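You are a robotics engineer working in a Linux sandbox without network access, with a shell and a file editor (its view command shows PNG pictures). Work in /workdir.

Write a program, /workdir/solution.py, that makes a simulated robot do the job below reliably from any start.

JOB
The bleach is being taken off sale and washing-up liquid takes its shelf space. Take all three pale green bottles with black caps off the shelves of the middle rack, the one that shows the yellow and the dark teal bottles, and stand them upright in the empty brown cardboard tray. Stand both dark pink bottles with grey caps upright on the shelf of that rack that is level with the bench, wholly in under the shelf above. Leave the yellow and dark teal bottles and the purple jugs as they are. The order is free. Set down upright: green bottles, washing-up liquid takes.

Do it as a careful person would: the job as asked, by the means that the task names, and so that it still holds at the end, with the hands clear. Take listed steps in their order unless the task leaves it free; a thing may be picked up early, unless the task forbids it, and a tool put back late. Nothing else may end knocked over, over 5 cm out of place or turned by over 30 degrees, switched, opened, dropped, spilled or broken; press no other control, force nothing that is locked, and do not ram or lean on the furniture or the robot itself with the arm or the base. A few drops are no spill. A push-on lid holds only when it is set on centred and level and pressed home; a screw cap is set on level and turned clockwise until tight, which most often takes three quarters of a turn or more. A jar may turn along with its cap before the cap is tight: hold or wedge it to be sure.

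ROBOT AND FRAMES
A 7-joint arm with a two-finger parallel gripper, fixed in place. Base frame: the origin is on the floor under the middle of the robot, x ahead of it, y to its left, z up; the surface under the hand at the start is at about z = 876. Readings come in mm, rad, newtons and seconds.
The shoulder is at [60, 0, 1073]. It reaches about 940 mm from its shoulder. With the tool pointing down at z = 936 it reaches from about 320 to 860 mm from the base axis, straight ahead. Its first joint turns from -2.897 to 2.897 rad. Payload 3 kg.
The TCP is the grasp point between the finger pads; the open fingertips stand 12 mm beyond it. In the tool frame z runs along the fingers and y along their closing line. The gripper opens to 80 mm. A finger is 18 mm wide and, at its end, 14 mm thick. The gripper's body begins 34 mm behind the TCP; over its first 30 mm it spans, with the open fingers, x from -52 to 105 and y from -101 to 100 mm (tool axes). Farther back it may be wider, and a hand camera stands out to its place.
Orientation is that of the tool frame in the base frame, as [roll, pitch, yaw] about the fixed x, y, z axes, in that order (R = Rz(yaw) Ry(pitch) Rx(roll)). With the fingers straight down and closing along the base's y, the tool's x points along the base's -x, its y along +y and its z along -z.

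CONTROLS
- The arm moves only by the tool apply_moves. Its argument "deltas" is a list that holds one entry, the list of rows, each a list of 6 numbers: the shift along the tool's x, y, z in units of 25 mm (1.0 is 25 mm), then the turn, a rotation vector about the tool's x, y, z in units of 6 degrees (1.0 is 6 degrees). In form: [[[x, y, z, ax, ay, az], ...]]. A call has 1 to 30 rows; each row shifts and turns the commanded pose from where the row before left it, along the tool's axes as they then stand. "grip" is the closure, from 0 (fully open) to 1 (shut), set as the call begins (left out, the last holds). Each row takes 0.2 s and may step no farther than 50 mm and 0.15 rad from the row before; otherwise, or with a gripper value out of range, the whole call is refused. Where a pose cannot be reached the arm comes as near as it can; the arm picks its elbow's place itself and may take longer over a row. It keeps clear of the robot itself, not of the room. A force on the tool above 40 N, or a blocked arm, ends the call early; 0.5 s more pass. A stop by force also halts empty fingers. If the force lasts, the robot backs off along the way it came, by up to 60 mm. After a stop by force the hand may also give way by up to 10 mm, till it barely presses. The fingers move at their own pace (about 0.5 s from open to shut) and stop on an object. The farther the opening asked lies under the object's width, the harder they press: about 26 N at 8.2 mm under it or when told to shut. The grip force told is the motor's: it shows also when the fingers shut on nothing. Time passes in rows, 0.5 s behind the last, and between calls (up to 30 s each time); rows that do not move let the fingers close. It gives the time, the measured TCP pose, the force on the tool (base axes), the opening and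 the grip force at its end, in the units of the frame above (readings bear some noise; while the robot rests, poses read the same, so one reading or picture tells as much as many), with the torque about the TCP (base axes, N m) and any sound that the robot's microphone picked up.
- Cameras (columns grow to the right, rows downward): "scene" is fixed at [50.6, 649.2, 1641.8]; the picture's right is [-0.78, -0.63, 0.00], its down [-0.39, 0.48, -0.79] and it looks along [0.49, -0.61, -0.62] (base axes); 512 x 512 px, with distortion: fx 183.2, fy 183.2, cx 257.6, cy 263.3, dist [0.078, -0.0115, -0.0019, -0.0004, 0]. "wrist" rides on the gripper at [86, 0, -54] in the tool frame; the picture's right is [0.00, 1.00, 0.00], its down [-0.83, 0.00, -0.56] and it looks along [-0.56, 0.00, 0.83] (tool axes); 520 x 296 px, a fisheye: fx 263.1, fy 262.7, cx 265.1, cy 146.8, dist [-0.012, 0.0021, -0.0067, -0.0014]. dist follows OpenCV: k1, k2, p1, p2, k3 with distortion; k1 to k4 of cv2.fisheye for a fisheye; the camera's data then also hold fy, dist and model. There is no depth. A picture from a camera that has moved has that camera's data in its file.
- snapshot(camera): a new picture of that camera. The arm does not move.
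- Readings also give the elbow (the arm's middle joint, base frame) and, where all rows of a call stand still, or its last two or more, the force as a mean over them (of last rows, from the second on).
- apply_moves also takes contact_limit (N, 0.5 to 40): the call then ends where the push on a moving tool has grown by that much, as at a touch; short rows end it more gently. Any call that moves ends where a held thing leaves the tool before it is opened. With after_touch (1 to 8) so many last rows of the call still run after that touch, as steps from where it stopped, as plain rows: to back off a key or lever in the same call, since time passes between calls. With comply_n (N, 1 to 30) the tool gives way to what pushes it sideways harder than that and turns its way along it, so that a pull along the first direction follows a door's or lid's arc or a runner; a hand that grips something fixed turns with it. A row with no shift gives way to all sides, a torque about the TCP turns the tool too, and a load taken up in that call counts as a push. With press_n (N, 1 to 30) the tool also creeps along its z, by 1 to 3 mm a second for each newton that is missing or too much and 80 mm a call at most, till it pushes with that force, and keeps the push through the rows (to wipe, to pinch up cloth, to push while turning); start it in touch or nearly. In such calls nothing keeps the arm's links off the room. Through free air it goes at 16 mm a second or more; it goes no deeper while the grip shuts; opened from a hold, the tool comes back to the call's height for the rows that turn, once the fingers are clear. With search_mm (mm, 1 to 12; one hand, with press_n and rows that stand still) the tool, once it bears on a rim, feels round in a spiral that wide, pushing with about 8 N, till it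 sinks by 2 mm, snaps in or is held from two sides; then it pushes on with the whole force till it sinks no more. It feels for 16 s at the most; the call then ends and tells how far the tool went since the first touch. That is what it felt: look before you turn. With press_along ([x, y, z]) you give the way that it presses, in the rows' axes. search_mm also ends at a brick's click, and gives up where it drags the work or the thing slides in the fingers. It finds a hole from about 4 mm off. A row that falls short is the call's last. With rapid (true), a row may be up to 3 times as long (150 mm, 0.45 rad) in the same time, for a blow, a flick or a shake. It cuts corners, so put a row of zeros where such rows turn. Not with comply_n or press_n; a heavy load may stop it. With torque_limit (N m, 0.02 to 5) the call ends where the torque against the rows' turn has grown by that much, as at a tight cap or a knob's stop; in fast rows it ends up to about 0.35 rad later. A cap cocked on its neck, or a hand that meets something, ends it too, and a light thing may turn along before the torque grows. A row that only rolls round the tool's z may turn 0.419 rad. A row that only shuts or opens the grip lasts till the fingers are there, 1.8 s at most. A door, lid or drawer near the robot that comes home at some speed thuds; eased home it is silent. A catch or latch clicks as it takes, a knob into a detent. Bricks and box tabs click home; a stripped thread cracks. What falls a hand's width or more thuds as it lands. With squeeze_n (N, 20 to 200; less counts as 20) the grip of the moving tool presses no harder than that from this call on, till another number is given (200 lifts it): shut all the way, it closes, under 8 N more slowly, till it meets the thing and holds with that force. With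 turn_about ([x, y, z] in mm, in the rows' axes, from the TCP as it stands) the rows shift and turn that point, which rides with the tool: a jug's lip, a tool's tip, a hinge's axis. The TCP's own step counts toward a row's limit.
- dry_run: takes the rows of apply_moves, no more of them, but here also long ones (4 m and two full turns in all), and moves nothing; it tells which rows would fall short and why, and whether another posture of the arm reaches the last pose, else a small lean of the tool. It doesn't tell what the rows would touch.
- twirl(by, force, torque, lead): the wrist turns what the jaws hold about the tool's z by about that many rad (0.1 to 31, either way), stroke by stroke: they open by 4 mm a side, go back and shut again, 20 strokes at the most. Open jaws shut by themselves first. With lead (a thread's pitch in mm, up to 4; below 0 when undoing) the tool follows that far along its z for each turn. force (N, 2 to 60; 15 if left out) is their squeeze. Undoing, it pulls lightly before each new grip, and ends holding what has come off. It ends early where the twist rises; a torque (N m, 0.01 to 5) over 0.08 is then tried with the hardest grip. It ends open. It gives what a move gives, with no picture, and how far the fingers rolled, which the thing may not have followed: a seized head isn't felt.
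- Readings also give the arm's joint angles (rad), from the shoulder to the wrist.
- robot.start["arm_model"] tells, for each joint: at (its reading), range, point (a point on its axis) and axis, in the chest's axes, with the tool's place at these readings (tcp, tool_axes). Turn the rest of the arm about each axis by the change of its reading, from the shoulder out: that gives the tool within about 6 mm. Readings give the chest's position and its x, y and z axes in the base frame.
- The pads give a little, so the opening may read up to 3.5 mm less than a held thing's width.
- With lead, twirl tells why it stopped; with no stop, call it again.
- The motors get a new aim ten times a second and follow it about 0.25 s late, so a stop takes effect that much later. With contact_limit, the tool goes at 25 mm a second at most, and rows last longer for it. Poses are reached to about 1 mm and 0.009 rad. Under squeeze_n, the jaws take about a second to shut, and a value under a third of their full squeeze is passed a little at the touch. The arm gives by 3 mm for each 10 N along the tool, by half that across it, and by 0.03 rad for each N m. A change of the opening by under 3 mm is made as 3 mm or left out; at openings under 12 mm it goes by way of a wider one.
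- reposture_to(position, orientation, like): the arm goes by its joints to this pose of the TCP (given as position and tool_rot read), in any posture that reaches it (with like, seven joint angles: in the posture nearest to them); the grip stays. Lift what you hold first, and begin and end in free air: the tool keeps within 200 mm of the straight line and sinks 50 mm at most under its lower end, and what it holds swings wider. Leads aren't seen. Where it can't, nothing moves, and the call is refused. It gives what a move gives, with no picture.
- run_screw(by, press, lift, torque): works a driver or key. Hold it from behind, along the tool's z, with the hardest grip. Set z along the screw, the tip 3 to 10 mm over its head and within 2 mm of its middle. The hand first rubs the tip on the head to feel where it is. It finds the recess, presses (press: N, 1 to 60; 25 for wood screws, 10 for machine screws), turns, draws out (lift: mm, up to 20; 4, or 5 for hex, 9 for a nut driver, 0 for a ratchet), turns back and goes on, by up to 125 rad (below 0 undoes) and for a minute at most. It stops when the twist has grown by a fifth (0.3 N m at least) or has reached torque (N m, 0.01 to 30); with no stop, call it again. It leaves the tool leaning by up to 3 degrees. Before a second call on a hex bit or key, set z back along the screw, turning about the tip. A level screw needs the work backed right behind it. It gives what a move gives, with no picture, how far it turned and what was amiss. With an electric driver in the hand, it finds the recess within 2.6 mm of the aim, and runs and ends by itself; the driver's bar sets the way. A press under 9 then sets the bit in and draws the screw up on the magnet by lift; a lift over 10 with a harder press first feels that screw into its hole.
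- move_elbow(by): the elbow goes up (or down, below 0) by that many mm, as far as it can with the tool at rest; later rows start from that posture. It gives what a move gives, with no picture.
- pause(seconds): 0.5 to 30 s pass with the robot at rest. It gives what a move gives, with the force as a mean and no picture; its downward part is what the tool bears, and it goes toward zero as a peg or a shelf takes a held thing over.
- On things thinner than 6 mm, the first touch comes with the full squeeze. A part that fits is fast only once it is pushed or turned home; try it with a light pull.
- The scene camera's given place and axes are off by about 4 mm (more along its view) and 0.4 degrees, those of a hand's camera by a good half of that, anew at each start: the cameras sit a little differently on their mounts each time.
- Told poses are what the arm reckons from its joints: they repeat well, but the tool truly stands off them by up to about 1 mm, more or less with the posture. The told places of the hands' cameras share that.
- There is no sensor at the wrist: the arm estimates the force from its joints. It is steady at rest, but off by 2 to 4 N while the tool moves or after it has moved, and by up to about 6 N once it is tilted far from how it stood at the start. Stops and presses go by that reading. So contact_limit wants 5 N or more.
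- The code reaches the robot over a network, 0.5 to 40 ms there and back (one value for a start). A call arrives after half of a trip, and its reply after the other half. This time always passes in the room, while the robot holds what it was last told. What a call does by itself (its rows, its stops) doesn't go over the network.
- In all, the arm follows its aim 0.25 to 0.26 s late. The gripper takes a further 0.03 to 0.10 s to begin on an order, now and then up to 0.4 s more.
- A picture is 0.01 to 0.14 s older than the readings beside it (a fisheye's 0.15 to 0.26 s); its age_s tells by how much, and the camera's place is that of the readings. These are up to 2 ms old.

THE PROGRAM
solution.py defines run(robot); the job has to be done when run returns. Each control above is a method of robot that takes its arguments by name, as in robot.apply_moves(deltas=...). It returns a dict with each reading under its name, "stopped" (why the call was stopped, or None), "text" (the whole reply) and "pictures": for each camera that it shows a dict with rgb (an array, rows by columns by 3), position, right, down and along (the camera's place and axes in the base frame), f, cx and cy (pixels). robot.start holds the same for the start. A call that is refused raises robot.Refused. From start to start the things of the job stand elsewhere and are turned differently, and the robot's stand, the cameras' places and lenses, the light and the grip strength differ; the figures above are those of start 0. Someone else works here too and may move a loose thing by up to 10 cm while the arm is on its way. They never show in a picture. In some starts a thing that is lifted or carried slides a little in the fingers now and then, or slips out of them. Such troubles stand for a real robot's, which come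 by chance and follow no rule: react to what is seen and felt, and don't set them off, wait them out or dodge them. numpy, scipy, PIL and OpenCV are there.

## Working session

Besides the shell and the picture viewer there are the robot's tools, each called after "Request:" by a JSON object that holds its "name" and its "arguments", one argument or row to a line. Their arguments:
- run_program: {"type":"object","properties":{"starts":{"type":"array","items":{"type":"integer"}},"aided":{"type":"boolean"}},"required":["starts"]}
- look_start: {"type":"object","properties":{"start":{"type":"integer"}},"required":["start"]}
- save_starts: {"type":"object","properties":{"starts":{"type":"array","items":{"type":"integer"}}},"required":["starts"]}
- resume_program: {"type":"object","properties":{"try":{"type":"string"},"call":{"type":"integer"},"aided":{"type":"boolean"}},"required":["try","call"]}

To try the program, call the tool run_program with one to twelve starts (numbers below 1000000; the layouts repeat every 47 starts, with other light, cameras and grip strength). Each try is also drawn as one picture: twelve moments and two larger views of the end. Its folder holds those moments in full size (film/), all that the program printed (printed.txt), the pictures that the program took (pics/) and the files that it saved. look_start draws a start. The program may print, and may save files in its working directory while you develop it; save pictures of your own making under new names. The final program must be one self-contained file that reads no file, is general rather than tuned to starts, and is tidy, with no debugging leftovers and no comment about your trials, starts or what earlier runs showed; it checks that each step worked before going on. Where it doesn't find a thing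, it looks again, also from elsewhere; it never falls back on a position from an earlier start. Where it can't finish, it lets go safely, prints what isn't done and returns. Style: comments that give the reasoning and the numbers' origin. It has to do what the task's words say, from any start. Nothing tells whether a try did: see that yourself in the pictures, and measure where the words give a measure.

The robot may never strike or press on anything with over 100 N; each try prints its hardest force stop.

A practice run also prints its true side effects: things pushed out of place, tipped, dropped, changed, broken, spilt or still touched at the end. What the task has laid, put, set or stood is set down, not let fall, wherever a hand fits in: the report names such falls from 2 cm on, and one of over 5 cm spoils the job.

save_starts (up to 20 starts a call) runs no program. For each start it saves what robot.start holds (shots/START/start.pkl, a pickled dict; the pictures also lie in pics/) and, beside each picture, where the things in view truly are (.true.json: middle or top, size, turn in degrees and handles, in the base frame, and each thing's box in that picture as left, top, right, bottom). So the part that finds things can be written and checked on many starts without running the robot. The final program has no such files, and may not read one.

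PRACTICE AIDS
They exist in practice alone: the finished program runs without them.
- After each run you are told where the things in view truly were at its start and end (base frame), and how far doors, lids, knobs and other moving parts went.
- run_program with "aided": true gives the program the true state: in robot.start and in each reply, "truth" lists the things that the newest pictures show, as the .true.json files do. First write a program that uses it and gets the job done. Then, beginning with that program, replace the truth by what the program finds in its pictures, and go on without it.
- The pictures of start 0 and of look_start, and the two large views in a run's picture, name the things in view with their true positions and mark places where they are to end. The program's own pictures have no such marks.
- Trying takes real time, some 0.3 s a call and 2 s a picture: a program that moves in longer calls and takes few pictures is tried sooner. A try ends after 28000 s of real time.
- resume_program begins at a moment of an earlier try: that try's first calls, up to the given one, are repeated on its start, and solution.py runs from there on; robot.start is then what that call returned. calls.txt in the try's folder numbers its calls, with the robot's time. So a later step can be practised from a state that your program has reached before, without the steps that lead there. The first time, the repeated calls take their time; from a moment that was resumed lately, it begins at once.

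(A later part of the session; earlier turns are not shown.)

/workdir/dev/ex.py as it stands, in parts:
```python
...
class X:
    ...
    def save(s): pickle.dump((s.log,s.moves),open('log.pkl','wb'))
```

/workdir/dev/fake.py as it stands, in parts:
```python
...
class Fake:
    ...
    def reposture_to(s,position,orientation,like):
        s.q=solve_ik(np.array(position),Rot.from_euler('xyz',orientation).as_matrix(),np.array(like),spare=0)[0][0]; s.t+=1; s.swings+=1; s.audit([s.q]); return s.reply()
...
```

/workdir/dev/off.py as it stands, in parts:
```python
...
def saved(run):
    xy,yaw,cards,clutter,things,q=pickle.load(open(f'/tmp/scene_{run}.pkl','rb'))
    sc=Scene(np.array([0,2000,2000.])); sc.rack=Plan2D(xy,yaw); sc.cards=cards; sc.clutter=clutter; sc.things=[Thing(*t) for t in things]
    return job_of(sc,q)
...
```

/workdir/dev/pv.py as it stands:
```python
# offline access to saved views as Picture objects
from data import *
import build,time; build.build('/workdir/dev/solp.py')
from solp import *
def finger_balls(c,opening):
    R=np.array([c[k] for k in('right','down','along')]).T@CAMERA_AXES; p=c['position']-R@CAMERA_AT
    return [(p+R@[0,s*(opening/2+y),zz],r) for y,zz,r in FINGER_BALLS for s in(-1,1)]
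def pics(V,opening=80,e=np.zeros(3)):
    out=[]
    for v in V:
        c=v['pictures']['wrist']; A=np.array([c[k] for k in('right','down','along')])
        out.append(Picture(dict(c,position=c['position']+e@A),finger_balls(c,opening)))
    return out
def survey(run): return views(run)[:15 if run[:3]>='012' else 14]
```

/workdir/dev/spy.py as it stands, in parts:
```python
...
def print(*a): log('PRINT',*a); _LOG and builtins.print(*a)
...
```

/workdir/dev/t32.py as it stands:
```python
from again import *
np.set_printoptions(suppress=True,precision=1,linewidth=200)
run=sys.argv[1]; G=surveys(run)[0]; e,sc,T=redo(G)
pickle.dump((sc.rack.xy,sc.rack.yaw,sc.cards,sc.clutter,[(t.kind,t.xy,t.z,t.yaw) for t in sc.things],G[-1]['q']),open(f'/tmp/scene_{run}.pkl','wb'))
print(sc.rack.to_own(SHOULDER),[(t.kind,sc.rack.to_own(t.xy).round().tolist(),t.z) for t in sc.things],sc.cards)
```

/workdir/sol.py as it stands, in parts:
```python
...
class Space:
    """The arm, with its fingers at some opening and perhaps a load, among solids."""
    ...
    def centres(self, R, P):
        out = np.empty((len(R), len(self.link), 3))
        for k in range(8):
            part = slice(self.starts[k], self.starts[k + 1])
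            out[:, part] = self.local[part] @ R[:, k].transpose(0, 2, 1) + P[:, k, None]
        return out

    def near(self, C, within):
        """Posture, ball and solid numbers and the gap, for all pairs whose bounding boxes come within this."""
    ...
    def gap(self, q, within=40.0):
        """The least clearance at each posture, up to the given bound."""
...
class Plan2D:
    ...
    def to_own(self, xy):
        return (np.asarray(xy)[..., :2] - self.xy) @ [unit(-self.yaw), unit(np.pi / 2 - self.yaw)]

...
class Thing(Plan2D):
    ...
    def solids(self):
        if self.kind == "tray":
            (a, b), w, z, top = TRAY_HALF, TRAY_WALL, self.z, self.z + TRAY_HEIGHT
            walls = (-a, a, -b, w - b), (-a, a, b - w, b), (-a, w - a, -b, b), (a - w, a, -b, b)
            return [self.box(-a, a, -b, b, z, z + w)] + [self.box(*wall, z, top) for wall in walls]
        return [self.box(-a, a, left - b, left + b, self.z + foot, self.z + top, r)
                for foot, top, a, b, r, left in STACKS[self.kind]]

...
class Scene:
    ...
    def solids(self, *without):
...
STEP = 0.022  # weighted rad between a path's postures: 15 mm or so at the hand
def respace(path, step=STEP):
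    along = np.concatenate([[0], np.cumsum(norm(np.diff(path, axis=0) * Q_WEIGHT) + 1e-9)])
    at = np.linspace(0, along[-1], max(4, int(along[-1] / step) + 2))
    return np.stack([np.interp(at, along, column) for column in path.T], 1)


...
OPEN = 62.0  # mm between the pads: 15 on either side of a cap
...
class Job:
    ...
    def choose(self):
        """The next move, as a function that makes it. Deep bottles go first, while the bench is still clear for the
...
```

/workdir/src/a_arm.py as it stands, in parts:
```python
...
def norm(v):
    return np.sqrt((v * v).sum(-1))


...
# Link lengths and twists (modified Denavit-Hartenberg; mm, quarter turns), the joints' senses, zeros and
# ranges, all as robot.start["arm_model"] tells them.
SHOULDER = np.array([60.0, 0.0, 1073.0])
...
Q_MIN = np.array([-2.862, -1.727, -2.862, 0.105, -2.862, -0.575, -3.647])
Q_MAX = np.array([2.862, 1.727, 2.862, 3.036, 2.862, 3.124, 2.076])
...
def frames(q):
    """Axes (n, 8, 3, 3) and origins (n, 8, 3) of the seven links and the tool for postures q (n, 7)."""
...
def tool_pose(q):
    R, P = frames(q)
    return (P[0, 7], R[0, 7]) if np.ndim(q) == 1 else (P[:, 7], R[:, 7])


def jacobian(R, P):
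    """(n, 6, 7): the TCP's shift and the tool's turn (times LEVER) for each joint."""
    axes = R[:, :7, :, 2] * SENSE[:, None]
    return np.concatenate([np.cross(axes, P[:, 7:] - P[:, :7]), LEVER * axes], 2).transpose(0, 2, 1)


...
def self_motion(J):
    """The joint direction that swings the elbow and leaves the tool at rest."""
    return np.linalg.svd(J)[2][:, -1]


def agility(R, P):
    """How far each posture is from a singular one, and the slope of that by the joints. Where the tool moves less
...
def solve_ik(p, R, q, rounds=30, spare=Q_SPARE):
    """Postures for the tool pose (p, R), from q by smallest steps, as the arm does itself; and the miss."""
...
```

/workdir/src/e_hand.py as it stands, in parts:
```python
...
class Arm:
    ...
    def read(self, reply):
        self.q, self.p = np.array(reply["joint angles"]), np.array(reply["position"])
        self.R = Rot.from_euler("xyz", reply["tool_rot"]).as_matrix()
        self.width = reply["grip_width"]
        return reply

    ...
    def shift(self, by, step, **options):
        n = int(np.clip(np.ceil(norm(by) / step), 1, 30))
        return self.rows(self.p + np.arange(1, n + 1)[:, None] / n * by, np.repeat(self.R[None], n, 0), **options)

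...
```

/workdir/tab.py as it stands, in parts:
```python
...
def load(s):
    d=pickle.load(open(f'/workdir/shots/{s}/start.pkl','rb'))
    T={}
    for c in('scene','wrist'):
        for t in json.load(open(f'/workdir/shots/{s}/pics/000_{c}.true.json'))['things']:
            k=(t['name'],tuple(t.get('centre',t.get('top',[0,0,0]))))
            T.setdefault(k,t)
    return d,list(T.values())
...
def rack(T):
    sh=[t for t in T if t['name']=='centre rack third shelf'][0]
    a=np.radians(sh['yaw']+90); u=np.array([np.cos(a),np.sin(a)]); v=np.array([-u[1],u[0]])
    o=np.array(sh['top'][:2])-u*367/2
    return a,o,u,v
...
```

```bash
cd /workdir/dev; export OMP_NUM_THREADS=1; sed -i 's/G=surveys(run)\[0\]/G=surveys(run)[int(sys.argv[2]) if len(sys.argv)>2 else 0]/; s#/tmp/scene_{run}.pkl#/tmp/scene_{run}{"_"+sys.argv[2] if len(sys.argv)>2 else ""}.pkl#' t32.py; sed -i "s#f'/tmp/scene_{run}{\"_\"+sys.argv\[2\] if len(sys.argv)>2 else \"\"}.pkl'#'/tmp/scene_'+'_'.join(sys.argv[1:])+'.pkl'#" t32.py; python3 t32.py 027_start59 1; cat > t43.py <<'E'
from off import *
np.set_printoptions(precision=2)
tr=np.loadtxt('/workdir/runs/027_start59/trace.txt')
j=saved('027_start59_1'); sc=j.scene
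j.arm.q=tr[np.argmin(abs(tr[:,0]-595.3)),1:8]
m=j.choose(); th,approach,spot,carry=m.args
sp=Space(sc.solids(),OPEN)
def why(sp,q):
    R,P=frames(q); C=sp.centres(R,P); n,b,k,d=sp.near(C,40); o=np.argsort(d)[:2]
    return 'ag %.0f'%agility(R,P)[0][0],[(int(sp.link[b[i]]),sp.local[b[i]].round().tolist(),sc.rack.to_own(sp.solids[k[i]][:2]).round().tolist(),round(sp.solids[k[i]][7]-876),round(d[i],1)) for i in o]
for q in approach: print(q,sc.rack.to_own(tool_pose(q)[0]).round(),tool_pose(q)[0][2].round(),*why(sp,q))
path=respace(approach,STEP/2); q=j.arm.q
for planned,p,R in list(zip(path,*tool_pose(path)))[:14]:
    q,miss=solve_ik(p,R,q,6,spare=0.); print('own',q[0]-planned,miss,sp.gap(q),sp.gap(planned))
E
python3 t43.py
```

```text
[-506.8 -216.7] [('pink', [-287.0, -457.0], 876.0), ('pink', [-308.0, 326.0], 876.0), ('teal', [84.0, 180.0], 876.0), ('teal', [59.0, 239.0], 1250.0), ('teal', [62.0, 364.0], 1250.0), ('yellow', [55.0, 386.0], 876.0), ('yellow', [276.0, 196.0], 876.0), ('yellow', [280.0, 374.0], 876.0), ('yellow', [64.0, 101.0], 1250.0), ('purple', [77.0, -168.0], 876.0), ('purple', [58.0, -349.0], 1250.0), ('purple', [273.0, -146.0], 1250.0), ('purple', [265.0, -352.0], 1250.0), ('green', [-70.0, 24.0], 876.0), ('green', [288.0, -82.0], 876.0), ('green', [153.0, 70.0], 1250.0), ('tray', [-178.0, 6.0], 876.0), ('teal', [257.0, 79.0], 1250.0)] [(np.float64(-465.0), np.float64(-367.0), 1250.0), (np.float64(319.0), np.float64(433.0), 1250.0), (np.float64(-349.0), np.float64(-263.0), 1613.0), (np.float64(163.0), np.float64(269.0), 1613.0)]
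[-0.04  1.19  1.02  1.05 -2.5   1.86  1.33] [296. -56.] 1097.0 ag 48 [(4, [0.0, 0.0, -230.0], [191.0, -0.0], 359, np.float64(4.9)), (7, [88.0, 0.0, -58.0], [288.0, -82.0], 78, np.float64(15.6))]
[-0.04  1.2   1.02  1.05 -2.52  1.85  1.32] [297. -54.] 1092.0 ag 48 [(4, [0.0, 0.0, -230.0], [191.0, -0.0], 359, np.float64(8.8)), (7, [88.0, 0.0, -58.0], [288.0, -82.0], 78, np.float64(15.0))]
[-0.04  1.2   1.02  1.05 -2.53  1.86  1.31] [297. -54.] 1093.0 ag 48 [(4, [0.0, 0.0, -230.0], [191.0, -0.0], 359, np.float64(10.2)), (7, [88.0, 0.0, -58.0], [288.0, -82.0], 78, np.float64(14.4))]
[-0.04  1.21  1.02  1.05 -2.54  1.86  1.31] [297. -54.] 1093.0 ag 48 [(4, [0.0, 0.0, -230.0], [191.0, -0.0], 359, np.float64(11.0)), (7, [88.0, 0.0, -58.0], [288.0, -82.0], 78, np.float64(14.1))]
[-0.04  1.21  1.03  1.05 -2.55  1.86  1.31] [297. -54.] 1094.0 ag 48 [(4, [0.0, 0.0, -230.0], [191.0, -0.0], 359, np.float64(11.5)), (7, [88.0, 0.0, -58.0], [288.0, -82.0], 78, np.float64(13.9))]
[-0.04  1.21  1.04  1.05 -2.56  1.87  1.32] [297. -54.] 1095.0 ag 48 [(4, [0.0, 0.0, -230.0], [191.0, -0.0], 359, np.float64(11.9)), (7, [88.0, 0.0, -58.0], [288.0, -82.0], 78, np.float64(13.8))]
[-0.05  1.22  1.05  1.05 -2.57  1.87  1.33] [297. -54.] 1095.0 ag 48 [(4, [0.0, 0.0, -230.0], [191.0, -0.0], 359, np.float64(12.2)), (7, [88.0, 0.0, -58.0], [288.0, -82.0], 78, np.float64(13.8))]
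[-0.05  1.22  1.06  1.05 -2.58  1.88  1.36] [296. -54.] 1096.0 ag 48 [(4, [0.0, 0.0, -230.0], [191.0, -0.0], 359, np.float64(12.4)), (7, [88.0, 0.0, -58.0], [288.0, -82.0], 78, np.float64(13.7))]
[-0.06  1.23  1.08  1.06 -2.59  1.88  1.39] [295. -54.] 1097.0 ag 48 [(4, [0.0, 0.0, -230.0], [191.0, -0.0], 359, np.float64(12.5)), (7, [88.0, 0.0, -58.0], [288.0, -82.0], 78, np.float64(13.7))]
[-0.07  1.23  1.09  1.06 -2.6   1.89  1.42] [294. -55.] 1098.0 ag 49 [(4, [0.0, 0.0, -230.0], [191.0, -0.0], 359, np.float64(12.5)), (4, [0.0, 82.0, 0.0], [84.0, 180.0], 68, np.float64(13.7))]
[-0.08  1.23  1.11  1.07 -2.61  1.9   1.47] [293. -55.] 1099.0 ag 49 [(4, [0.0, 0.0, -230.0], [191.0, -0.0], 359, np.float64(12.4)), (4, [0.0, 82.0, 0.0], [84.0, 180.0], 68, np.float64(13.3))]
[-0.09  1.24  1.14  1.07 -2.62  1.91  1.52] [292. -57.] 1099.0 ag 50 [(4, [0.0, 0.0, -230.0], [191.0, -0.0], 359, np.float64(12.2)), (4, [0.0, 82.0, 0.0], [84.0, 180.0], 68, np.float64(12.9))]
[-0.1   1.25  1.16  1.08 -2.62  1.92  1.58] [290. -59.] 1100.0 ag 50 [(4, [0.0, 0.0, -230.0], [191.0, -0.0], 359, np.float64(11.9)), (4, [0.0, 82.0, 0.0], [84.0, 180.0], 68, np.float64(12.7))]
[-0.11  1.26  1.19  1.09 -2.62  1.94  1.64] [288. -62.] 1099.0 ag 51 [(4, [0.0, 0.0, -230.0], [191.0, -0.0], 359, np.float64(11.7)), (4, [0.0, 82.0, 0.0], [84.0, 180.0], 68, np.float64(12.7))]
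[-0.12  1.27  1.22  1.1  -2.62  1.95  1.7 ] [286. -66.] 1094.0 ag 51 [(4, [0.0, 0.0, -230.0], [191.0, -0.0], 359, np.float64(12.8)), (7, [0.0, -39.0, 3.0], [288.0, -82.0], 195, np.float64(12.8))]
[-0.15  1.3   1.25  1.1  -2.61  1.96  1.76] [288. -82.] 1074.0 ag 52 [(7, [88.0, 0.0, -58.0], [288.0, -82.0], 78, np.float64(4.0)), (7, [0.0, 39.0, 3.0], [288.0, -82.0], 178, np.float64(10.2))]
own [ 0. -0. -0. -0.  0. -0.  0.] [0.] [4.89] [4.89]
own [ 0.   -0.   -0.01 -0.    0.01 -0.    0.  ] [0.02] [7.36] [7.78]
own [ 0.01 -0.01 -0.01 -0.    0.01 -0.    0.  ] [0.02] [8.87] [9.89]
own [ 0.01 -0.01 -0.02 -0.    0.03 -0.01  0.01] [0.01] [9.25] [11.04]
own [ 0.01 -0.02 -0.03 -0.    0.03 -0.01  0.01] [0.] [9.16] [11.65]
own [ 0.01 -0.02 -0.04 -0.    0.04 -0.01  0.01] [0.] [8.94] [12.02]
own [ 0.02 -0.02 -0.05 -0.    0.05 -0.01  0.02] [0.] [8.66] [12.25]
own [ 0.02 -0.03 -0.05 -0.    0.06 -0.02  0.02] [0.01] [8.35] [12.39]
own [ 0.02 -0.03 -0.06 -0.    0.06 -0.02  0.02] [0.01] [8.02] [12.48]
own [ 0.02 -0.03 -0.06 -0.    0.07 -0.02  0.02] [0.01] [7.68] [12.53]
own [ 0.02 -0.03 -0.06 -0.01  0.07 -0.02  0.02] [0.01] [7.33] [12.54]
own [ 0.02 -0.04 -0.07 -0.01  0.07 -0.02  0.03] [0.01] [6.97] [12.54]
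own [ 0.02 -0.04 -0.07 -0.01  0.08 -0.02  0.03] [0.01] [6.6] [12.5]
own [ 0.03 -0.04 -0.07 -0.01  0.08 -0.02  0.03] [0.01] [6.22] [12.45]
```

```bash
cd /workdir/dev; export OMP_NUM_THREADS=1; cat > t44.py <<'E'
# elbow drift in short calls
from truthworld import *
import glob
np.set_printoptions(suppress=True,precision=2,linewidth=200)
rows=[]
for r in sorted(glob.glob('/workdir/runs/02[567]_*')):
    tr=np.loadtxt(r+'/trace.txt'); kinds={}
    for l in open(r+'/calls.txt'):
        w=l.split(); 
        if len(w)>3 and w[3]!='snapshot': kinds[round(float(w[1]),1)]=w[3]
    prev='';
    for a,b in zip(tr[:-1],tr[1:]):
        k=kinds.get(round(b[0],1)) or kinds.get(round(b[0]-.1,1)) or kinds.get(round(b[0]+.1,1))
        (p0,R0),(p1,R1)=tool_pose(a[1:8]),tool_pose(b[1:8])
        d=norm(p1-p0)+200*Rot.from_matrix(R0.T@R1).magnitude()
        if k=='apply_moves' and d<40:
            q=solve_ik(p1,R1,a[1:8],spare=-.03)[0][0]
            rows.append((d,norm(b[1:8]-q),prev=='reposture_to',*(b[1:8]-q),*a[1:8],int(r.split('start')[1]),b[0]))
        prev=k
rows=np.array(rows); np.save('/tmp/drift.npy',rows)
for lo,hi in((0,2),(2,10),(10,40)):
    for pr in (0,1):
        s=rows[(rows[:,0]>=lo)&(rows[:,0]<hi)&(rows[:,2]==pr)]; print(lo,hi,pr,len(s),np.percentile(s[:,1],[50,75,90,97,100]) if len(s) else '')
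s=rows[rows[:,1]>.04]; s=s[~((s[:,-2]==59)&(s[:,-1]>700))]
for x in s[np.random.default_rng(0).permutation(len(s))[:40]]: print(x[:3],x[3:10],x[10:17],x[17:])
E
python3 t44.py
```

```text
0 2 0 1244 [0.   0.   0.   0.   0.08]
0 2 1 60 [0. 0. 0. 0. 0.]
2 10 0 128 [0.   0.   0.   0.   0.11]
2 10 1 94 [0.   0.03 0.08 0.1  0.22]
10 40 0 262 [0.01 0.01 0.1  0.13 0.39]
10 40 1 183 [0.01 0.08 0.1  0.11 0.14]
[33.62  0.1   1.  ] [ 0.02 -0.03 -0.06 -0.    0.06 -0.02  0.02] [-0.02  1.18  0.98  1.04 -2.49  1.84  1.32] [ 59. 608.]
[13.94  0.06  1.  ] [ 0.01 -0.02 -0.04 -0.    0.04 -0.01  0.01] [-0.02  1.18  0.98  1.04 -2.49  1.85  1.41] [ 59.  641.2]
[20.39  0.07  1.  ] [-0.01  0.    0.05 -0.   -0.04  0.01  0.  ] [-1.16  1.18  0.19  0.68 -1.35 -0.24  1.11] [ 36.  205.8]
[25.95  0.09  1.  ] [ 0.02 -0.03 -0.05 -0.    0.06 -0.02  0.02] [-0.02  1.19  0.98  1.03 -2.5   1.84  1.21] [ 59.  592.4]
[1.25 0.07 0.  ] [ 0.02 -0.02 -0.04 -0.    0.04 -0.01  0.01] [-0.04  1.19  1.02  1.05 -2.5   1.86  1.33] [ 59.  601.9]
[7.35 0.06 1.  ] [ 0.01  0.03 -0.02 -0.05  0.01 -0.   -0.02] [ 0.31  1.2   0.04  0.53 -1.46  1.98  1.77] [ 59.  293.4]
[24.1   0.11  0.  ] [-0.    0.04  0.    0.01  0.08 -0.01 -0.06] [ 1.63  1.28 -1.65  2.3  -0.42  0.41  1.77] [ 68.  706.4]
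[24.35  0.06  0.  ] [-0.   -0.04  0.01  0.   -0.01  0.03 -0.02] [ 1.3  -0.62 -1.54  2.19 -2.16  0.89  1.88] [ 30.  622.9]
[22.98  0.12  0.  ] [ 0.03 -0.03 -0.08 -0.01  0.08 -0.02  0.02] [-0.03  1.18  0.99  1.05 -2.49  1.86  1.46] [ 59. 652.]
[3.12 0.22 1.  ] [-0.05  0.09 -0.01 -0.18  0.    0.04 -0.06] [ 0.44  1.27 -0.55  0.48 -0.94  1.86  1.71] [ 59.  264.9]
[18.56  0.22  0.  ] [ 0.05  0.   -0.15  0.03  0.14 -0.02 -0.03] [ 0.64  0.79 -0.35  0.56 -0.39  0.53  0.64] [ 68.  438.7]
[23.59  0.05  0.  ] [-0.03  0.01  0.03 -0.   -0.01 -0.01 -0.01] [-0.03  0.36  0.5   1.87  2.1   0.72 -2.48] [ 66.  699.5]
[39.43  0.05  0.  ] [ 0.01  0.03  0.    0.01  0.    0.03 -0.02] [-1.93  0.81  1.87  2.28 -1.74  0.15  0.98] [ 31.  382.3]
[6.77 0.05 1.  ] [ 0.02 -0.01 -0.03 -0.    0.03 -0.01  0.01] [ 0.22  0.96  0.32  1.29 -2.51  2.19 -0.36] [ 59.  558.2]
[6.86 0.1  1.  ] [ 0.02 -0.03 -0.06 -0.    0.06 -0.02  0.02] [-0.04  1.19  1.01  1.05 -2.5   1.86  1.45] [ 59.  609.9]
[8.1  0.07 1.  ] [-0.    0.03 -0.01 -0.06  0.    0.01 -0.02] [ 0.38  1.19 -0.22  0.56 -1.23  1.92  1.78] [ 59.  289.1]
[16.79  0.09  1.  ] [ 0.02 -0.03 -0.06 -0.    0.06 -0.02  0.02] [-0.02  1.18  0.98  1.04 -2.49  1.85  1.39] [ 59.  656.8]
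[26.08  0.1   0.  ] [ 0.02 -0.03 -0.06 -0.    0.06 -0.02  0.02] [-0.03  1.18  0.99  1.05 -2.49  1.86  1.46] [ 59.  636.4]
[24.13  0.1   1.  ] [ 0.02 -0.03 -0.06 -0.    0.06 -0.02  0.02] [-0.02  1.19  0.99  1.04 -2.5   1.85  1.35] [ 59.  685.9]
[7.61 0.21 1.  ] [-0.04  0.09 -0.03 -0.16  0.02  0.04 -0.06] [ 0.44  1.27 -0.53  0.48 -0.95  1.85  1.72] [ 59.  262.7]
[22.05  0.18  0.  ] [ 0.14  0.02 -0.08  0.   -0.04 -0.01  0.07] [ 0.81 -0.57  0.27  1.8   0.1   2.11 -0.21] [66.  35.6]
[37.67  0.14  0.  ] [-0.   -0.06 -0.04  0.09  0.06 -0.    0.04] [ 0.29  1.3   0.24  0.37 -1.68  2.02  1.72] [ 59.  306.2]
[7.06 0.08 1.  ] [ 0.02 -0.02 -0.05 -0.    0.05 -0.02  0.01] [-0.01  1.17  0.94  1.04 -2.47  1.84  1.38] [ 59.  654.4]
[28.09  0.13  1.  ] [-0.02  0.03  0.09 -0.   -0.09  0.03  0.  ] [ 0.63  1.34  0.85  0.64 -1.59 -0.03  0.73] [ 66.  450.5]
[26.32  0.08  1.  ] [-0.02 -0.02  0.05 -0.   -0.06 -0.01 -0.01] [ 0.82  1.37 -1.01  0.84  2.53  1.58 -3.31] [ 66.  159.6]
[28.59  0.12  0.  ] [ 0.03 -0.03 -0.08 -0.01  0.08 -0.02  0.02] [-0.03  1.18  1.    1.06 -2.49  1.86  1.46] [ 59.  666.2]
[6.72 0.07 1.  ] [ 0.02 -0.02 -0.04 -0.    0.05 -0.01  0.01] [-0.04  1.19  1.01  1.05 -2.5   1.85  1.31] [ 59.  594.4]
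[14.7   0.04  1.  ] [ 0.01  0.   -0.03  0.    0.03 -0.01 -0.  ] [ 0.43  1.28 -0.5   0.45 -0.98  1.87  1.71] [ 59.  267.4]
[7.01 0.07 1.  ] [ 0.02 -0.02 -0.05 -0.    0.05 -0.01  0.01] [-0.01  1.17  0.95  1.03 -2.47  1.85  1.38] [ 59.  624.1]
[39.44  0.39  0.  ] [ 0.3   0.05 -0.17  0.   -0.08 -0.02  0.14] [ 0.66 -0.59  0.33  1.8   0.11  2.15 -0.35] [ 66.  236.2]
[33.47  0.12  1.  ] [-0.02 -0.01  0.09 -0.01 -0.08  0.02  0.01] [ 0.48  1.29 -0.83  0.56 -0.67  1.84  1.71] [ 59.  253.9]
[22.75  0.1   0.  ] [ 0.   -0.07 -0.03 -0.    0.02  0.   -0.06] [-0.67  1.44  1.58  1.8   0.04  2.21 -1.64] [ 33.  223.3]
[15.74  0.04  0.  ] [-0.03 -0.    0.03 -0.    0.    0.01 -0.  ] [-1.46 -0.3   0.21  2.71  1.32  1.77 -2.46] [ 32. 498.]
[12.66  0.08  1.  ] [-0.02 -0.02  0.05 -0.   -0.05 -0.01 -0.01] [ 0.8   1.38 -1.    0.84  2.55  1.65 -3.36] [ 66.  161.5]
[25.69  0.1   0.  ] [ 0.03 -0.03 -0.07 -0.01  0.07 -0.02  0.02] [-0.03  1.18  1.    1.05 -2.49  1.86  1.45] [ 59.  698.2]
[5.49 0.06 0.  ] [ 0.05  0.01 -0.03  0.   -0.01 -0.    0.02] [ 0.87 -0.57  0.26  1.81  0.1   2.09 -0.19] [ 36.  337.2]
[2.46 0.05 0.  ] [ 0.    0.03  0.02  0.   -0.01 -0.    0.03] [-1.17 -1.53  1.54  1.82  0.04  2.29  1.62] [ 35.  172.9]
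[28.09  0.11  0.  ] [ 0.03 -0.03 -0.07 -0.01  0.07 -0.02  0.02] [-0.03  1.18  0.99  1.06 -2.49  1.86  1.48] [ 59.  621.7]
[9.18 0.1  1.  ] [ 0.02 -0.03 -0.06 -0.    0.06 -0.02  0.02] [-0.01  1.18  0.96  1.04 -2.49  1.85  1.38] [ 59. 639.]
[8.05 0.11 0.  ] [-0.04  0.03 -0.02 -0.08  0.02  0.03 -0.02] [ 0.5   1.33 -0.97  0.55 -0.54  1.83  1.69] [ 59.  242.9]
```

```bash
cd /workdir/dev; export OMP_NUM_THREADS=1; cat > t45.py <<'E'
from truthworld import *
np.set_printoptions(suppress=True,precision=2,linewidth=200)
r=np.load('/tmp/drift.npy'); r=r[r[:,0]>2.5]
q=r[:,10:17]+r[:,3:10]*0; n=self_motion(jacobian(*frames(q))); d=(n*r[:,3:10]).sum(1)
lo,hi=Q_MIN-.035,Q_MAX+.035
m=np.minimum(q-lo,hi-q); s=np.where(q-lo<hi-q,1,-1)
for j in range(7):
    print('joint',j+1)
    for a,b in((0,.15),(.15,.25),(.25,.3),(.3,.35),(.35,.4),(.4,.45),(.45,.5),(.5,.6),(.6,.8),(.8,1.2)):
        others=np.delete((m<.45)&(abs(n)>.15),j,1).any(1)
        k=(m[:,j]>=a)&(m[:,j]<b)&(abs(n[:,j])>.15)&~others
        if k.any(): print('  ',a,b,k.sum(),'away by',np.percentile((r[k,3+j]*s[k,j]),[10,50,90]),'n',np.median(abs(n[k,j])).round(2))
E
python3 t45.py
```

```text
joint 1
   0.5 0.6 1 away by [0. 0. 0.] n 0.16
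   0.6 0.8 3 away by [-0.  0.  0.] n 0.27
   0.8 1.2 14 away by [-0.    0.    0.01] n 0.29
joint 2
   0.25 0.3 4 away by [-0. -0.  0.] n 0.64
   0.3 0.35 6 away by [-0.    0.    0.03] n 0.58
   0.35 0.4 9 away by [-0.  0.  0.] n 0.31
   0.4 0.45 11 away by [-0.03 -0.    0.  ] n 0.21
   0.45 0.5 7 away by [-0.  0.  0.] n 0.38
   0.5 0.6 17 away by [-0.02  0.    0.  ] n 0.31
   0.6 0.8 34 away by [-0.  0.  0.] n 0.27
   0.8 1.2 29 away by [-0.01  0.    0.  ] n 0.47
joint 3
   0.8 1.2 7 away by [-0. -0.  0.] n 0.18
joint 4
   0.35 0.4 1 away by [0. 0. 0.] n 0.41
   0.4 0.45 5 away by [-0.17 -0.    0.  ] n 0.16
   0.6 0.8 1 away by [-0. -0. -0.] n 0.15
   0.8 1.2 8 away by [-0.  0.  0.] n 0.18
joint 5
   0.25 0.3 1 away by [0. 0. 0.] n 0.34
   0.3 0.35 2 away by [0. 0. 0.] n 0.39
   0.35 0.4 41 away by [0.   0.05 0.07] n 0.64
   0.4 0.45 112 away by [0.   0.04 0.07] n 0.63
   0.45 0.5 27 away by [-0.01  0.    0.01] n 0.62
   0.5 0.6 5 away by [0.   0.01 0.01] n 0.58
   0.6 0.8 11 away by [-0.01  0.    0.01] n 0.38
   0.8 1.2 9 away by [0.   0.   0.01] n 0.39
joint 6
   0.25 0.3 1 away by [0. 0. 0.] n 0.2
   0.35 0.4 1 away by [0.01 0.01 0.01] n 0.18
   0.5 0.6 2 away by [-0. -0.  0.] n 0.38
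   0.6 0.8 11 away by [0.   0.   0.02] n 0.55
   0.8 1.2 16 away by [-0. -0.  0.] n 0.24
joint 7
   0 0.15 1 away by [0. 0. 0.] n 0.24
   0.15 0.25 32 away by [-0. -0.  0.] n 0.25
   0.25 0.3 16 away by [-0. -0. -0.] n 0.24
   0.3 0.35 19 away by [-0. -0.  0.] n 0.17
   0.35 0.4 3 away by [-0.  0.  0.] n 0.46
   0.4 0.45 5 away by [-0.  0.  0.] n 0.37
   0.45 0.5 4 away by [-0. -0.  0.] n 0.46
   0.5 0.6 13 away by [-0.    0.    0.01] n 0.76
   0.6 0.8 24 away by [-0.  0.  0.] n 0.58
   0.8 1.2 23 away by [-0.   -0.    0.01] n 0.18
```

```bash
cd /workdir/dev; export OMP_NUM_THREADS=1; cat > t46.py <<'E'
from truthworld import *
import glob,pickle
np.set_printoptions(suppress=True,precision=2,linewidth=220)
d=pickle.load(open('/workdir/shots/0/start.pkl','rb')); 
am=d['arm_model']; print([j['range'] for j in (am['joints'] if isinstance(am,dict) and 'joints' in am else am)] if 1 else am)
Q=[];K=[]
for r in sorted(glob.glob('/workdir/runs/0[12]*/trace.txt')):
    try: tr=np.loadtxt(r)
    except Exception: continue
    if tr.ndim<2: continue
    if '027_start59' in r: tr=tr[tr[:,0]<400]
    kinds={}
    for l in open(r.replace('trace.txt','calls.txt')):
        w=l.split()
        if len(w)>3 and w[3]!='snapshot': kinds[round(float(w[1]),1)]=w[3]
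    for b in tr:
        Q.append(b[1:8]); K.append(kinds.get(round(b[0],1)) or kinds.get(round(b[0]-.1,1)) or kinds.get(round(b[0]+.1,1)))
Q=np.array(Q);K=np.array(K); np.savez('/tmp/allq.npz',Q=Q,K=K.astype(str))
edges=np.arange(0,.75,.05); print(len(Q),edges)
for kind in('apply_moves','reposture_to'):
  print(kind)
  for j in range(7):
    q=Q[K==kind,j]; print(j+1,'lo',np.histogram(q-Q_MIN[j]+.035,edges)[0],'hi',np.histogram(Q_MAX[j]+.035-q,edges)[0])
E
python3 t46.py
```

```text
Traceback (most recent call last):
  File "/workdir/dev/t46.py", line 5, in <module>
    am=d['arm_model']; print([j['range'] for j in (am['joints'] if isinstance(am,dict) and 'joints' in am else am)] if 1 else am)
                              ~^^^^^^^^^
TypeError: string indices must be integers, not 'str'
```

```bash
cd /workdir/dev; export OMP_NUM_THREADS=1; sed -i "s/^am=d.*/print(str(d['arm_model'])[:1500])/" t46.py; python3 t46.py
```

```text
{'at': [-0.37176, -0.50719, -0.19303, 1.4844, -0.11257, 2.15478, -0.60266], 'range': [[-2.86234, 2.86234], [-1.72788, 1.72788], [-2.86234, 2.86234], [0.10472, 3.03687], [-2.86234, 2.86234], [-0.57596, 3.12414], [-3.64774, 2.07694]], 'point': [[60.0, 0.0, 0.0], [60.0, 0.0, 0.0], [-83.0, 55.8, 276.2], [-22.8, 15.3, 315.5], [198.9, -148.4, 595.4], [198.9, -148.4, 595.4], [271.2, -198.3, 488.3]], 'axis': [[0.0, 0.0, 1.0], [0.3633, 0.9317, 0.0], [-0.4526, 0.1765, 0.8741], [0.5128, 0.8535, 0.0932], [0.6878, -0.4733, 0.5504], [0.5672, 0.8236, -0.0006], [-0.0013, 0.0002, -1.0]], 'slides': [False, False, False, False, False, False, False], 'tcp': [271.1, -198.3, 388.3], 'tool_axes': [[-1.0, 0.0004, 0.0013], [0.0004, 1.0, 0.0002], [-0.0013, 0.0002, -1.0]]}
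7880 [0.   0.05 0.1  0.15 0.2  0.25 0.3  0.35 0.4  0.45 0.5  0.55 0.6  0.65 0.7 ]
apply_moves
1 lo [0 0 0 0 0 4 1 0 5 4 4 4 1 8] hi [0 0 0 0 1 9 7 4 3 1 0 4 3 5]
2 lo [ 0  0  0  0  4 26 40 27 43 49 59 37 61 52] hi [  0   0   0   0   4  60  45  60 101  74  68  96  71  35]
3 lo [0 0 0 0 0 0 0 0 0 0 0 0 0 1] hi [0 0 0 0 0 0 0 0 0 0 0 0 3 1]
4 lo [ 0  0  3  1  0  5 10  6 11 26 17 22 30 11] hi [  0   0   0   7  21  97  63  55  61  88  85 150  80 157]
5 lo [ 0  0  7  2  7 15  6 24 14 13 43 33  7 15] hi [ 0  0  0  0  3 16 27 15 31 41 22 27 36 30]
6 lo [  0   0   0   8  12 114  49  26  29  27  34  17  14  24] hi [ 0  0  0  0  0  0  0  0  1  1 10 10  8 18]
7 lo [0 0 4 2 4 3 4 2 1 1 2 0 1 0] hi [  0   0  31  43  64  81 121 115  96  56  49  55  66  59]
reposture_to
1 lo [0 0 0 0 0 0 0 0 0 0 0 0 0 1] hi [0 0 0 0 0 0 0 1 3 0 2 0 3 2]
2 lo [0 0 0 0 0 0 1 2 1 2 2 3 5 9] hi [ 0  0  0  0  1  0  3  6 22 19 48 36 11 16]
3 lo [0 0 0 0 0 0 0 0 0 0 0 0 0 0] hi [0 0 0 0 0 0 0 0 0 0 0 0 2 2]
4 lo [ 0  0  0  0  1  0  3  8 35 23  6  2  2  2] hi [ 0  0  0  0  1  0  3  7 14 16 11 13 15 34]
5 lo [ 0  0  0  0  0  0  3  4  3  4 13 10  2  4] hi [ 0  0  0  0  0  5 13  9  2  3  2  3  4  4]
6 lo [ 0  0  0  1  0 21 10  5  3  5  4 11  4  3] hi [0 0 0 0 0 0 0 0 0 0 2 1 5 3]
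7 lo [0 0 0 0 1 3 3 2 1 1 1 0 1 0] hi [ 0  0  0  3  7 16 33 46 25  9 10 11  9 11]
```

```bash
cd /workdir && cat src/a_arm.py src/e_hand.py > solution.py && cat >> solution.py <<'E'

def run(robot):
    np.set_printoptions(suppress=True,precision=3,linewidth=200)
    arm=Arm(robot); p,R=tool_pose(arm.q); print('start',arm.q)
    def along(q,d):
        for _ in range(10):
            n=self_motion(jacobian(*frames(q)))[0]; n*=np.sign(n[2])
            q=solve_ik(p,R,q+n*d/10,spare=0)[0][0]
        return q
    q0=arm.q
    for d in (.1,.2,.3,.2,.1):
        like=along(q0,d)
        r=arm.read(robot.reposture_to(position=p.tolist(), orientation=Rot.from_matrix(R).as_euler("xyz").tolist(), like=like.tolist()))
        print(d,'like',like,'got',arm.q-like,r['elbow'],r['text'][:150].replace('\n',' '))
        for by in ([0,0,0],[0,1,0],[0,3,0],[0,-4,0]):
            q=arm.q; arm.shift(np.array(by,float),1); print('    rows',by,arm.q-q)
    r=arm.read(robot.move_elbow(by=-15)); print('elbow',arm.q,r['elbow'],r['text'][:200])
    for by in ([0,0,0],[0,1,0],[0,3,0],[0,-4,0]):
        q=arm.q; arm.shift(np.array(by,float),1); print('    rows',by,arm.q-q)
E
```

```text
(no output)
```

Request:
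{"name": "resume_program", "arguments": {
  "try": "027_start59",
  "call": 333,
  "aided": true
}}

```text
start 59: the program ran to its end; ended at 622 s after 30 calls; force stops 0; side effects: none; picture: runs/028_start59/film.png
truly, at the start (base frame, mm): bleach bottle middle [793.0, -39.0, 976.0], turned 116.0 degrees; tray top [389.0, 222.0, 880.0], turned 34.0 degrees; bleach bottle middle [846.0, 155.0, 976.0], turned -12.0 degrees; bleach bottle middle [720.0, 285.0, 1350.0], turned 121.0 degrees; washing-up liquid bottle middle [280.0, -241.0, 982.0], turned 141.0 degrees; centre rack third shelf top [759.0, 214.0, 876.0], turned -90.0 degrees; washing-up liquid bottle middle [260.0, 543.0, 982.0], turned -22.0 degrees; price card middle [566.0, 431.0, 1583.0], turned -90.0 degrees; bathroom cleaner cap middle [631.0, 316.0, 1475.0], turned -88.0 degrees; bathroom cleaner bottle middle [631.0, 316.0, 1363.0], turned -88.0 degrees
truly, at the end (base frame, mm): bleach bottle middle [855.0, 135.0, 976.0], turned 147.0 degrees; tray top [389.0, 222.0, 880.0], turned 34.0 degrees; bleach bottle middle [495.0, 240.0, 980.0], turned -65.0 degrees; bleach bottle middle [720.0, 285.0, 1350.0], turned 121.0 degrees; washing-up liquid bottle middle [280.0, -241.0, 982.0], turned 141.0 degrees; centre rack third shelf top [759.0, 214.0, 876.0], turned -90.0 degrees; washing-up liquid bottle middle [260.0, 543.0, 982.0], turned -22.0 degrees; bleach cap middle [855.0, 135.0, 1072.0], turned 147.0 degrees; floor cleaner jug middle [646.0, 47.0, 997.0], turned -98.0 degrees; toilet cleaner bottle middle [845.0, 295.0, 1343.0], turned -90.0 degrees; bathroom cleaner bottle middle [844.0, 407.0, 989.0], turned -92.0 degrees; floor cleaner jug middle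 [846.0, 70.0, 1371.0], turned -94.0 degrees; toilet cleaner cap middle [654.0, 419.0, 1070.0], turned -96.0 degrees; toilet cleaner bottle middle [652.0, 398.0, 969.0], turned -96.0 degrees; bleach cap middle [495.0, 240.0, 1076.0], turned -65.0 degrees; toilet cleaner cap middle [845.0, 316.0, 1444.0], turned -90.0 degrees
truly, parts that move: spray bottle trigger turns from 0 (shut) to 20 (open) degrees: -0 at the start, -0 to -0 on the way, -0 at the end
s [0, 0, 0] [ 0.003  0.002  0.    -0.004  0.    -0.002  0.   ]
    rows [0, 1, 0] [ 0.005  0.001 -0.002 -0.005  0.     0.    -0.002]
    rows [0, 3, 0] [ 0.02  -0.014 -0.036 -0.011  0.036 -0.012  0.009]
    rows [0, -4, 0] [-0.009 -0.007  0.     0.013  0.004  0.     0.005]
0.3 like [-0.102  1.282  1.195  1.073 -2.695  1.909  1.268] got [ 0.058 -0.1   -0.177 -0.014  0.199 -0.054  0.069] [372.1, 55.8, 1152.9] clock: 603.2 position: [862.3, 159.6, 1097.9] tool_rot: [-1.463, 1.098, -2.503] wrist_force: [-2.9, -1.0, -2.7] moment: [-0.11, 0.02, 0.22] grip_width
    rows [0, 0, 0] [ 0.     0.    -0.002  0.     0.     0.     0.   ]
    rows [0, 1, 0] [0.    0.    0.002 0.    0.    0.    0.   ]
    rows [0, 3, 0] [ 0.041 -0.037 -0.084 -0.015  0.082 -0.024  0.024]
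    rows [0, -4, 0] [-0.011 -0.004  0.     0.01   0.002 -0.004  0.004]
0.2 like [-0.085  1.248  1.138  1.068 -2.628  1.893  1.292] got [ 0.034 -0.059 -0.107 -0.005  0.116 -0.034  0.041] [371.9, 55.1, 1152.1] clock: 608.0 position: [862.3, 160.5, 1097.3] tool_rot: [-1.464, 1.098, -2.501] wrist_force: [-1.3, 0.0, -0.6] moment: [0.09, 0.15, -0.02] grip_width:
    rows [0, 0, 0] [ 0.     0.    -0.001  0.     0.     0.     0.   ]
    rows [0, 1, 0] [0.    0.    0.    0.    0.002 0.    0.   ]
    rows [0, 3, 0] [ 0.048 -0.041 -0.095 -0.023  0.093 -0.028  0.027]
    rows [0, -4, 0] [-0.011 -0.007  0.002  0.016  0.003 -0.002  0.005]
0.1 like [-0.066  1.214  1.079  1.064 -2.563  1.876  1.315] got [ 0.017 -0.027 -0.049 -0.001  0.055 -0.015  0.018] [371.9, 55.1, 1151.9] clock: 612.8 position: [862.0, 160.3, 1097.4] tool_rot: [-1.464, 1.098, -2.503] wrist_force: [-1.3, 0.1, -0.1] moment: [0.07, 0.1, -0.14] grip_width: 
    rows [0, 0, 0] [ 0.     0.    -0.002  0.     0.    -0.002  0.002]
    rows [0, 1, 0] [0. 0. 0. 0. 0. 0. 0.]
    rows [0, 3, 0] [ 0.035 -0.03  -0.07  -0.018  0.07  -0.021  0.019]
    rows [0, -4, 0] [-0.01  -0.005  0.     0.013  0.003 -0.002  0.004]
elbow [-0.065  1.21   1.073  1.065 -2.555  1.873  1.318] [374.0, 52.1, 1147.8] clock: 617.7
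position: [862.2, 159.6, 1097.7]
tool_rot: [-1.463, 1.098, -2.501]
wrist_force: [-1.5, -0.3, 0.3]
moment: [0.28, 0.15, 0.07]
grip_width: 62.2
grip_force: 0.0
joint angles: [-0.065, 1.21, 
    rows [0, 0, 0] [ 0.     0.    -0.001  0.001  0.     0.     0.   ]
    rows [0, 1, 0] [ 0.004  0.001  0.    -0.005  0.     0.     0.   ]
    rows [0, 3, 0] [ 0.04  -0.042 -0.093 -0.017  0.094 -0.028  0.028]
    rows [0, -4, 0] [-0.01  -0.007  0.     0.015  0.004 -0.002  0.005]
```

```bash
cd /workdir && awk '($1>3222 && $1<3280)' runs/027_start59/trace.txt | awk '{printf "%6.1f  q %5.2f %5.2f %5.2f %5.2f %5.2f %5.2f %5.2f  p %6.1f %6.1f %6.1f F %5.1f %5.1f %5.1f w %4.1f\n",$1,$2,$3,$4,$5,$6,$7,$8,$9,$10,$11,$12,$13,$14,$15}'; cd dev; export OMP_NUM_THREADS=1; python3 - <<'E'
import pickle
for n in range(275,281):
    v=pickle.load(open(f'/workdir/runs/027_start59/v{n:03d}.pkl','rb')); print(n,v['tag'],v['t'],list(v['pictures']),[(t['centre'],t['tilt']) for t in v['truth'] if t['name']=='bleach bottle'])
E
python3 show.py 027_start59:276,277,278,279
```

```text
3222.5  q  0.66  0.94 -0.56  1.34  0.19 -0.35  0.02  p  900.1  243.1 1096.4 F   1.1  -2.5  -2.0 w 61.5
3223.5  q  0.65  0.94 -0.55  1.33  0.19 -0.35  0.02  p  900.9  242.5 1096.5 F   1.6  -2.5  -1.6 w 61.5
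3224.9  q  0.70  0.94 -0.61  1.37  0.27 -0.34  0.03  p  896.4  233.4 1098.6 F   3.1  -0.6  -2.1 w 61.5
3225.9  q  0.68  0.93 -0.55  1.36  0.36 -0.35 -0.10  p  896.6  233.3 1098.6 F   2.5  -1.6  -2.5 w 61.5
3228.0  q  0.89  0.93 -0.78  1.51  0.63 -0.37 -0.09  p  869.2  199.7 1104.9 F   1.1  -2.2  -3.1 w 61.5
3229.1  q  0.89  0.94 -0.79  1.51  0.63 -0.36 -0.09  p  869.3  199.7 1104.8 F   1.1  -2.1  -3.0 w 61.5
3231.3  q  0.92  0.93 -0.85  1.59  0.78 -0.36 -0.04  p  859.7  146.0 1102.8 F  -0.8  -2.3  -1.9 w 61.5
3232.3  q  0.92  0.93 -0.85  1.59  0.78 -0.36 -0.04  p  859.7  145.9 1103.0 F  -0.7  -2.0  -2.2 w 61.5
3234.3  q  0.89  0.91 -0.80  1.62  0.79 -0.34 -0.01  p  856.5  132.9 1074.0 F  -0.4  -1.3  -1.8 w 61.5
3235.4  q  0.89  0.91 -0.80  1.62  0.79 -0.34 -0.01  p  856.5  132.9 1074.2 F  -0.5  -1.1  -1.8 w 61.5
3236.6  q  0.89  0.92 -0.81  1.62  0.79 -0.34 -0.01  p  856.5  132.9 1074.2 F  -0.5  -0.9  -1.6 w 29.2
3237.6  q  0.89  0.91 -0.80  1.62  0.79 -0.34 -0.01  p  856.5  132.9 1074.2 F  -0.3  -1.2  -1.6 w 29.2
3239.4  q  0.91  0.90 -0.83  1.62  0.80 -0.31 -0.02  p  855.8  133.1 1089.5 F   0.6  -2.8  -7.9 w 29.2
3242.2  q  0.98  0.92 -0.87  1.63  0.82 -0.30 -0.03  p  847.5  160.2 1089.2 F   3.1  -6.0   1.6 w 27.5
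3246.2  q  1.02  0.84 -0.80  1.69  0.79 -0.35 -0.04  p  824.5  210.4 1090.3 F   0.7  -2.0  -3.4 w  0.0
3247.6  q  1.02  0.84 -0.80  1.69  0.79 -0.35 -0.04  p  824.6  210.1 1090.2 F   1.0  -2.1  -2.8 w 61.9
3248.6  q  1.02  0.84 -0.80  1.69  0.79 -0.35 -0.04  p  824.6  210.1 1090.2 F   1.0  -2.1  -2.9 w 61.9
3249.9  q  1.02  0.84 -0.80  1.69  0.79 -0.35 -0.04  p  824.6  210.1 1090.2 F   1.0  -2.1  -2.8 w 61.9
3261.4  q  1.03  0.85 -0.84  1.70  0.41 -0.35 -0.35  p  825.6  253.1 1087.7 F   0.9  -1.0  -2.3 w 61.9
3267.8  q  1.00  0.83 -0.76  1.64  0.08  0.03 -0.64  p  816.7  294.5 1006.0 F   0.3  -2.0  -1.4 w 61.9
3274.1  q  0.87  0.67 -0.53  1.64 -0.17  0.82 -1.31  p  725.1  245.7  928.5 F  -1.2  -3.1  -2.0 w 61.9
3275.2  q  0.87  0.67 -0.53  1.63 -0.16  0.82 -1.31  p  725.8  245.5  929.3 F  -0.8  -1.6  -1.1 w 61.9
275 check 3229.1 ['wrist'] [([855.0, 134.0, 976.0], 0), ([495.0, 240.0, 980.0], 0), ([280.0, 207.0, 980.0], 0)]
276 check 3232.3 ['wrist'] [([855.0, 134.0, 976.0], 0), ([495.0, 240.0, 980.0], 0), ([280.0, 207.0, 980.0], 0)]
277 check 3235.4 ['wrist'] [([855.0, 134.0, 976.0], 0), ([495.0, 240.0, 980.0], 0), ([280.0, 207.0, 980.0], 0)]
278 hang 3237.6 ['wrist'] [([855.0, 133.0, 976.0], 0), ([495.0, 240.0, 980.0], 0), ([280.0, 207.0, 980.0], 0)]
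279 put 3248.6 ['wrist'] [([810.0, 277.0, 911.0], 90), ([495.0, 240.0, 980.0], 0), ([280.0, 207.0, 980.0], 0)]
280 look 3304.0 ['wrist'] [([798.0, 244.0, 910.0], 90), ([495.0, 240.0, 980.0], 0), ([280.0, 207.0, 980.0], 0)]
```

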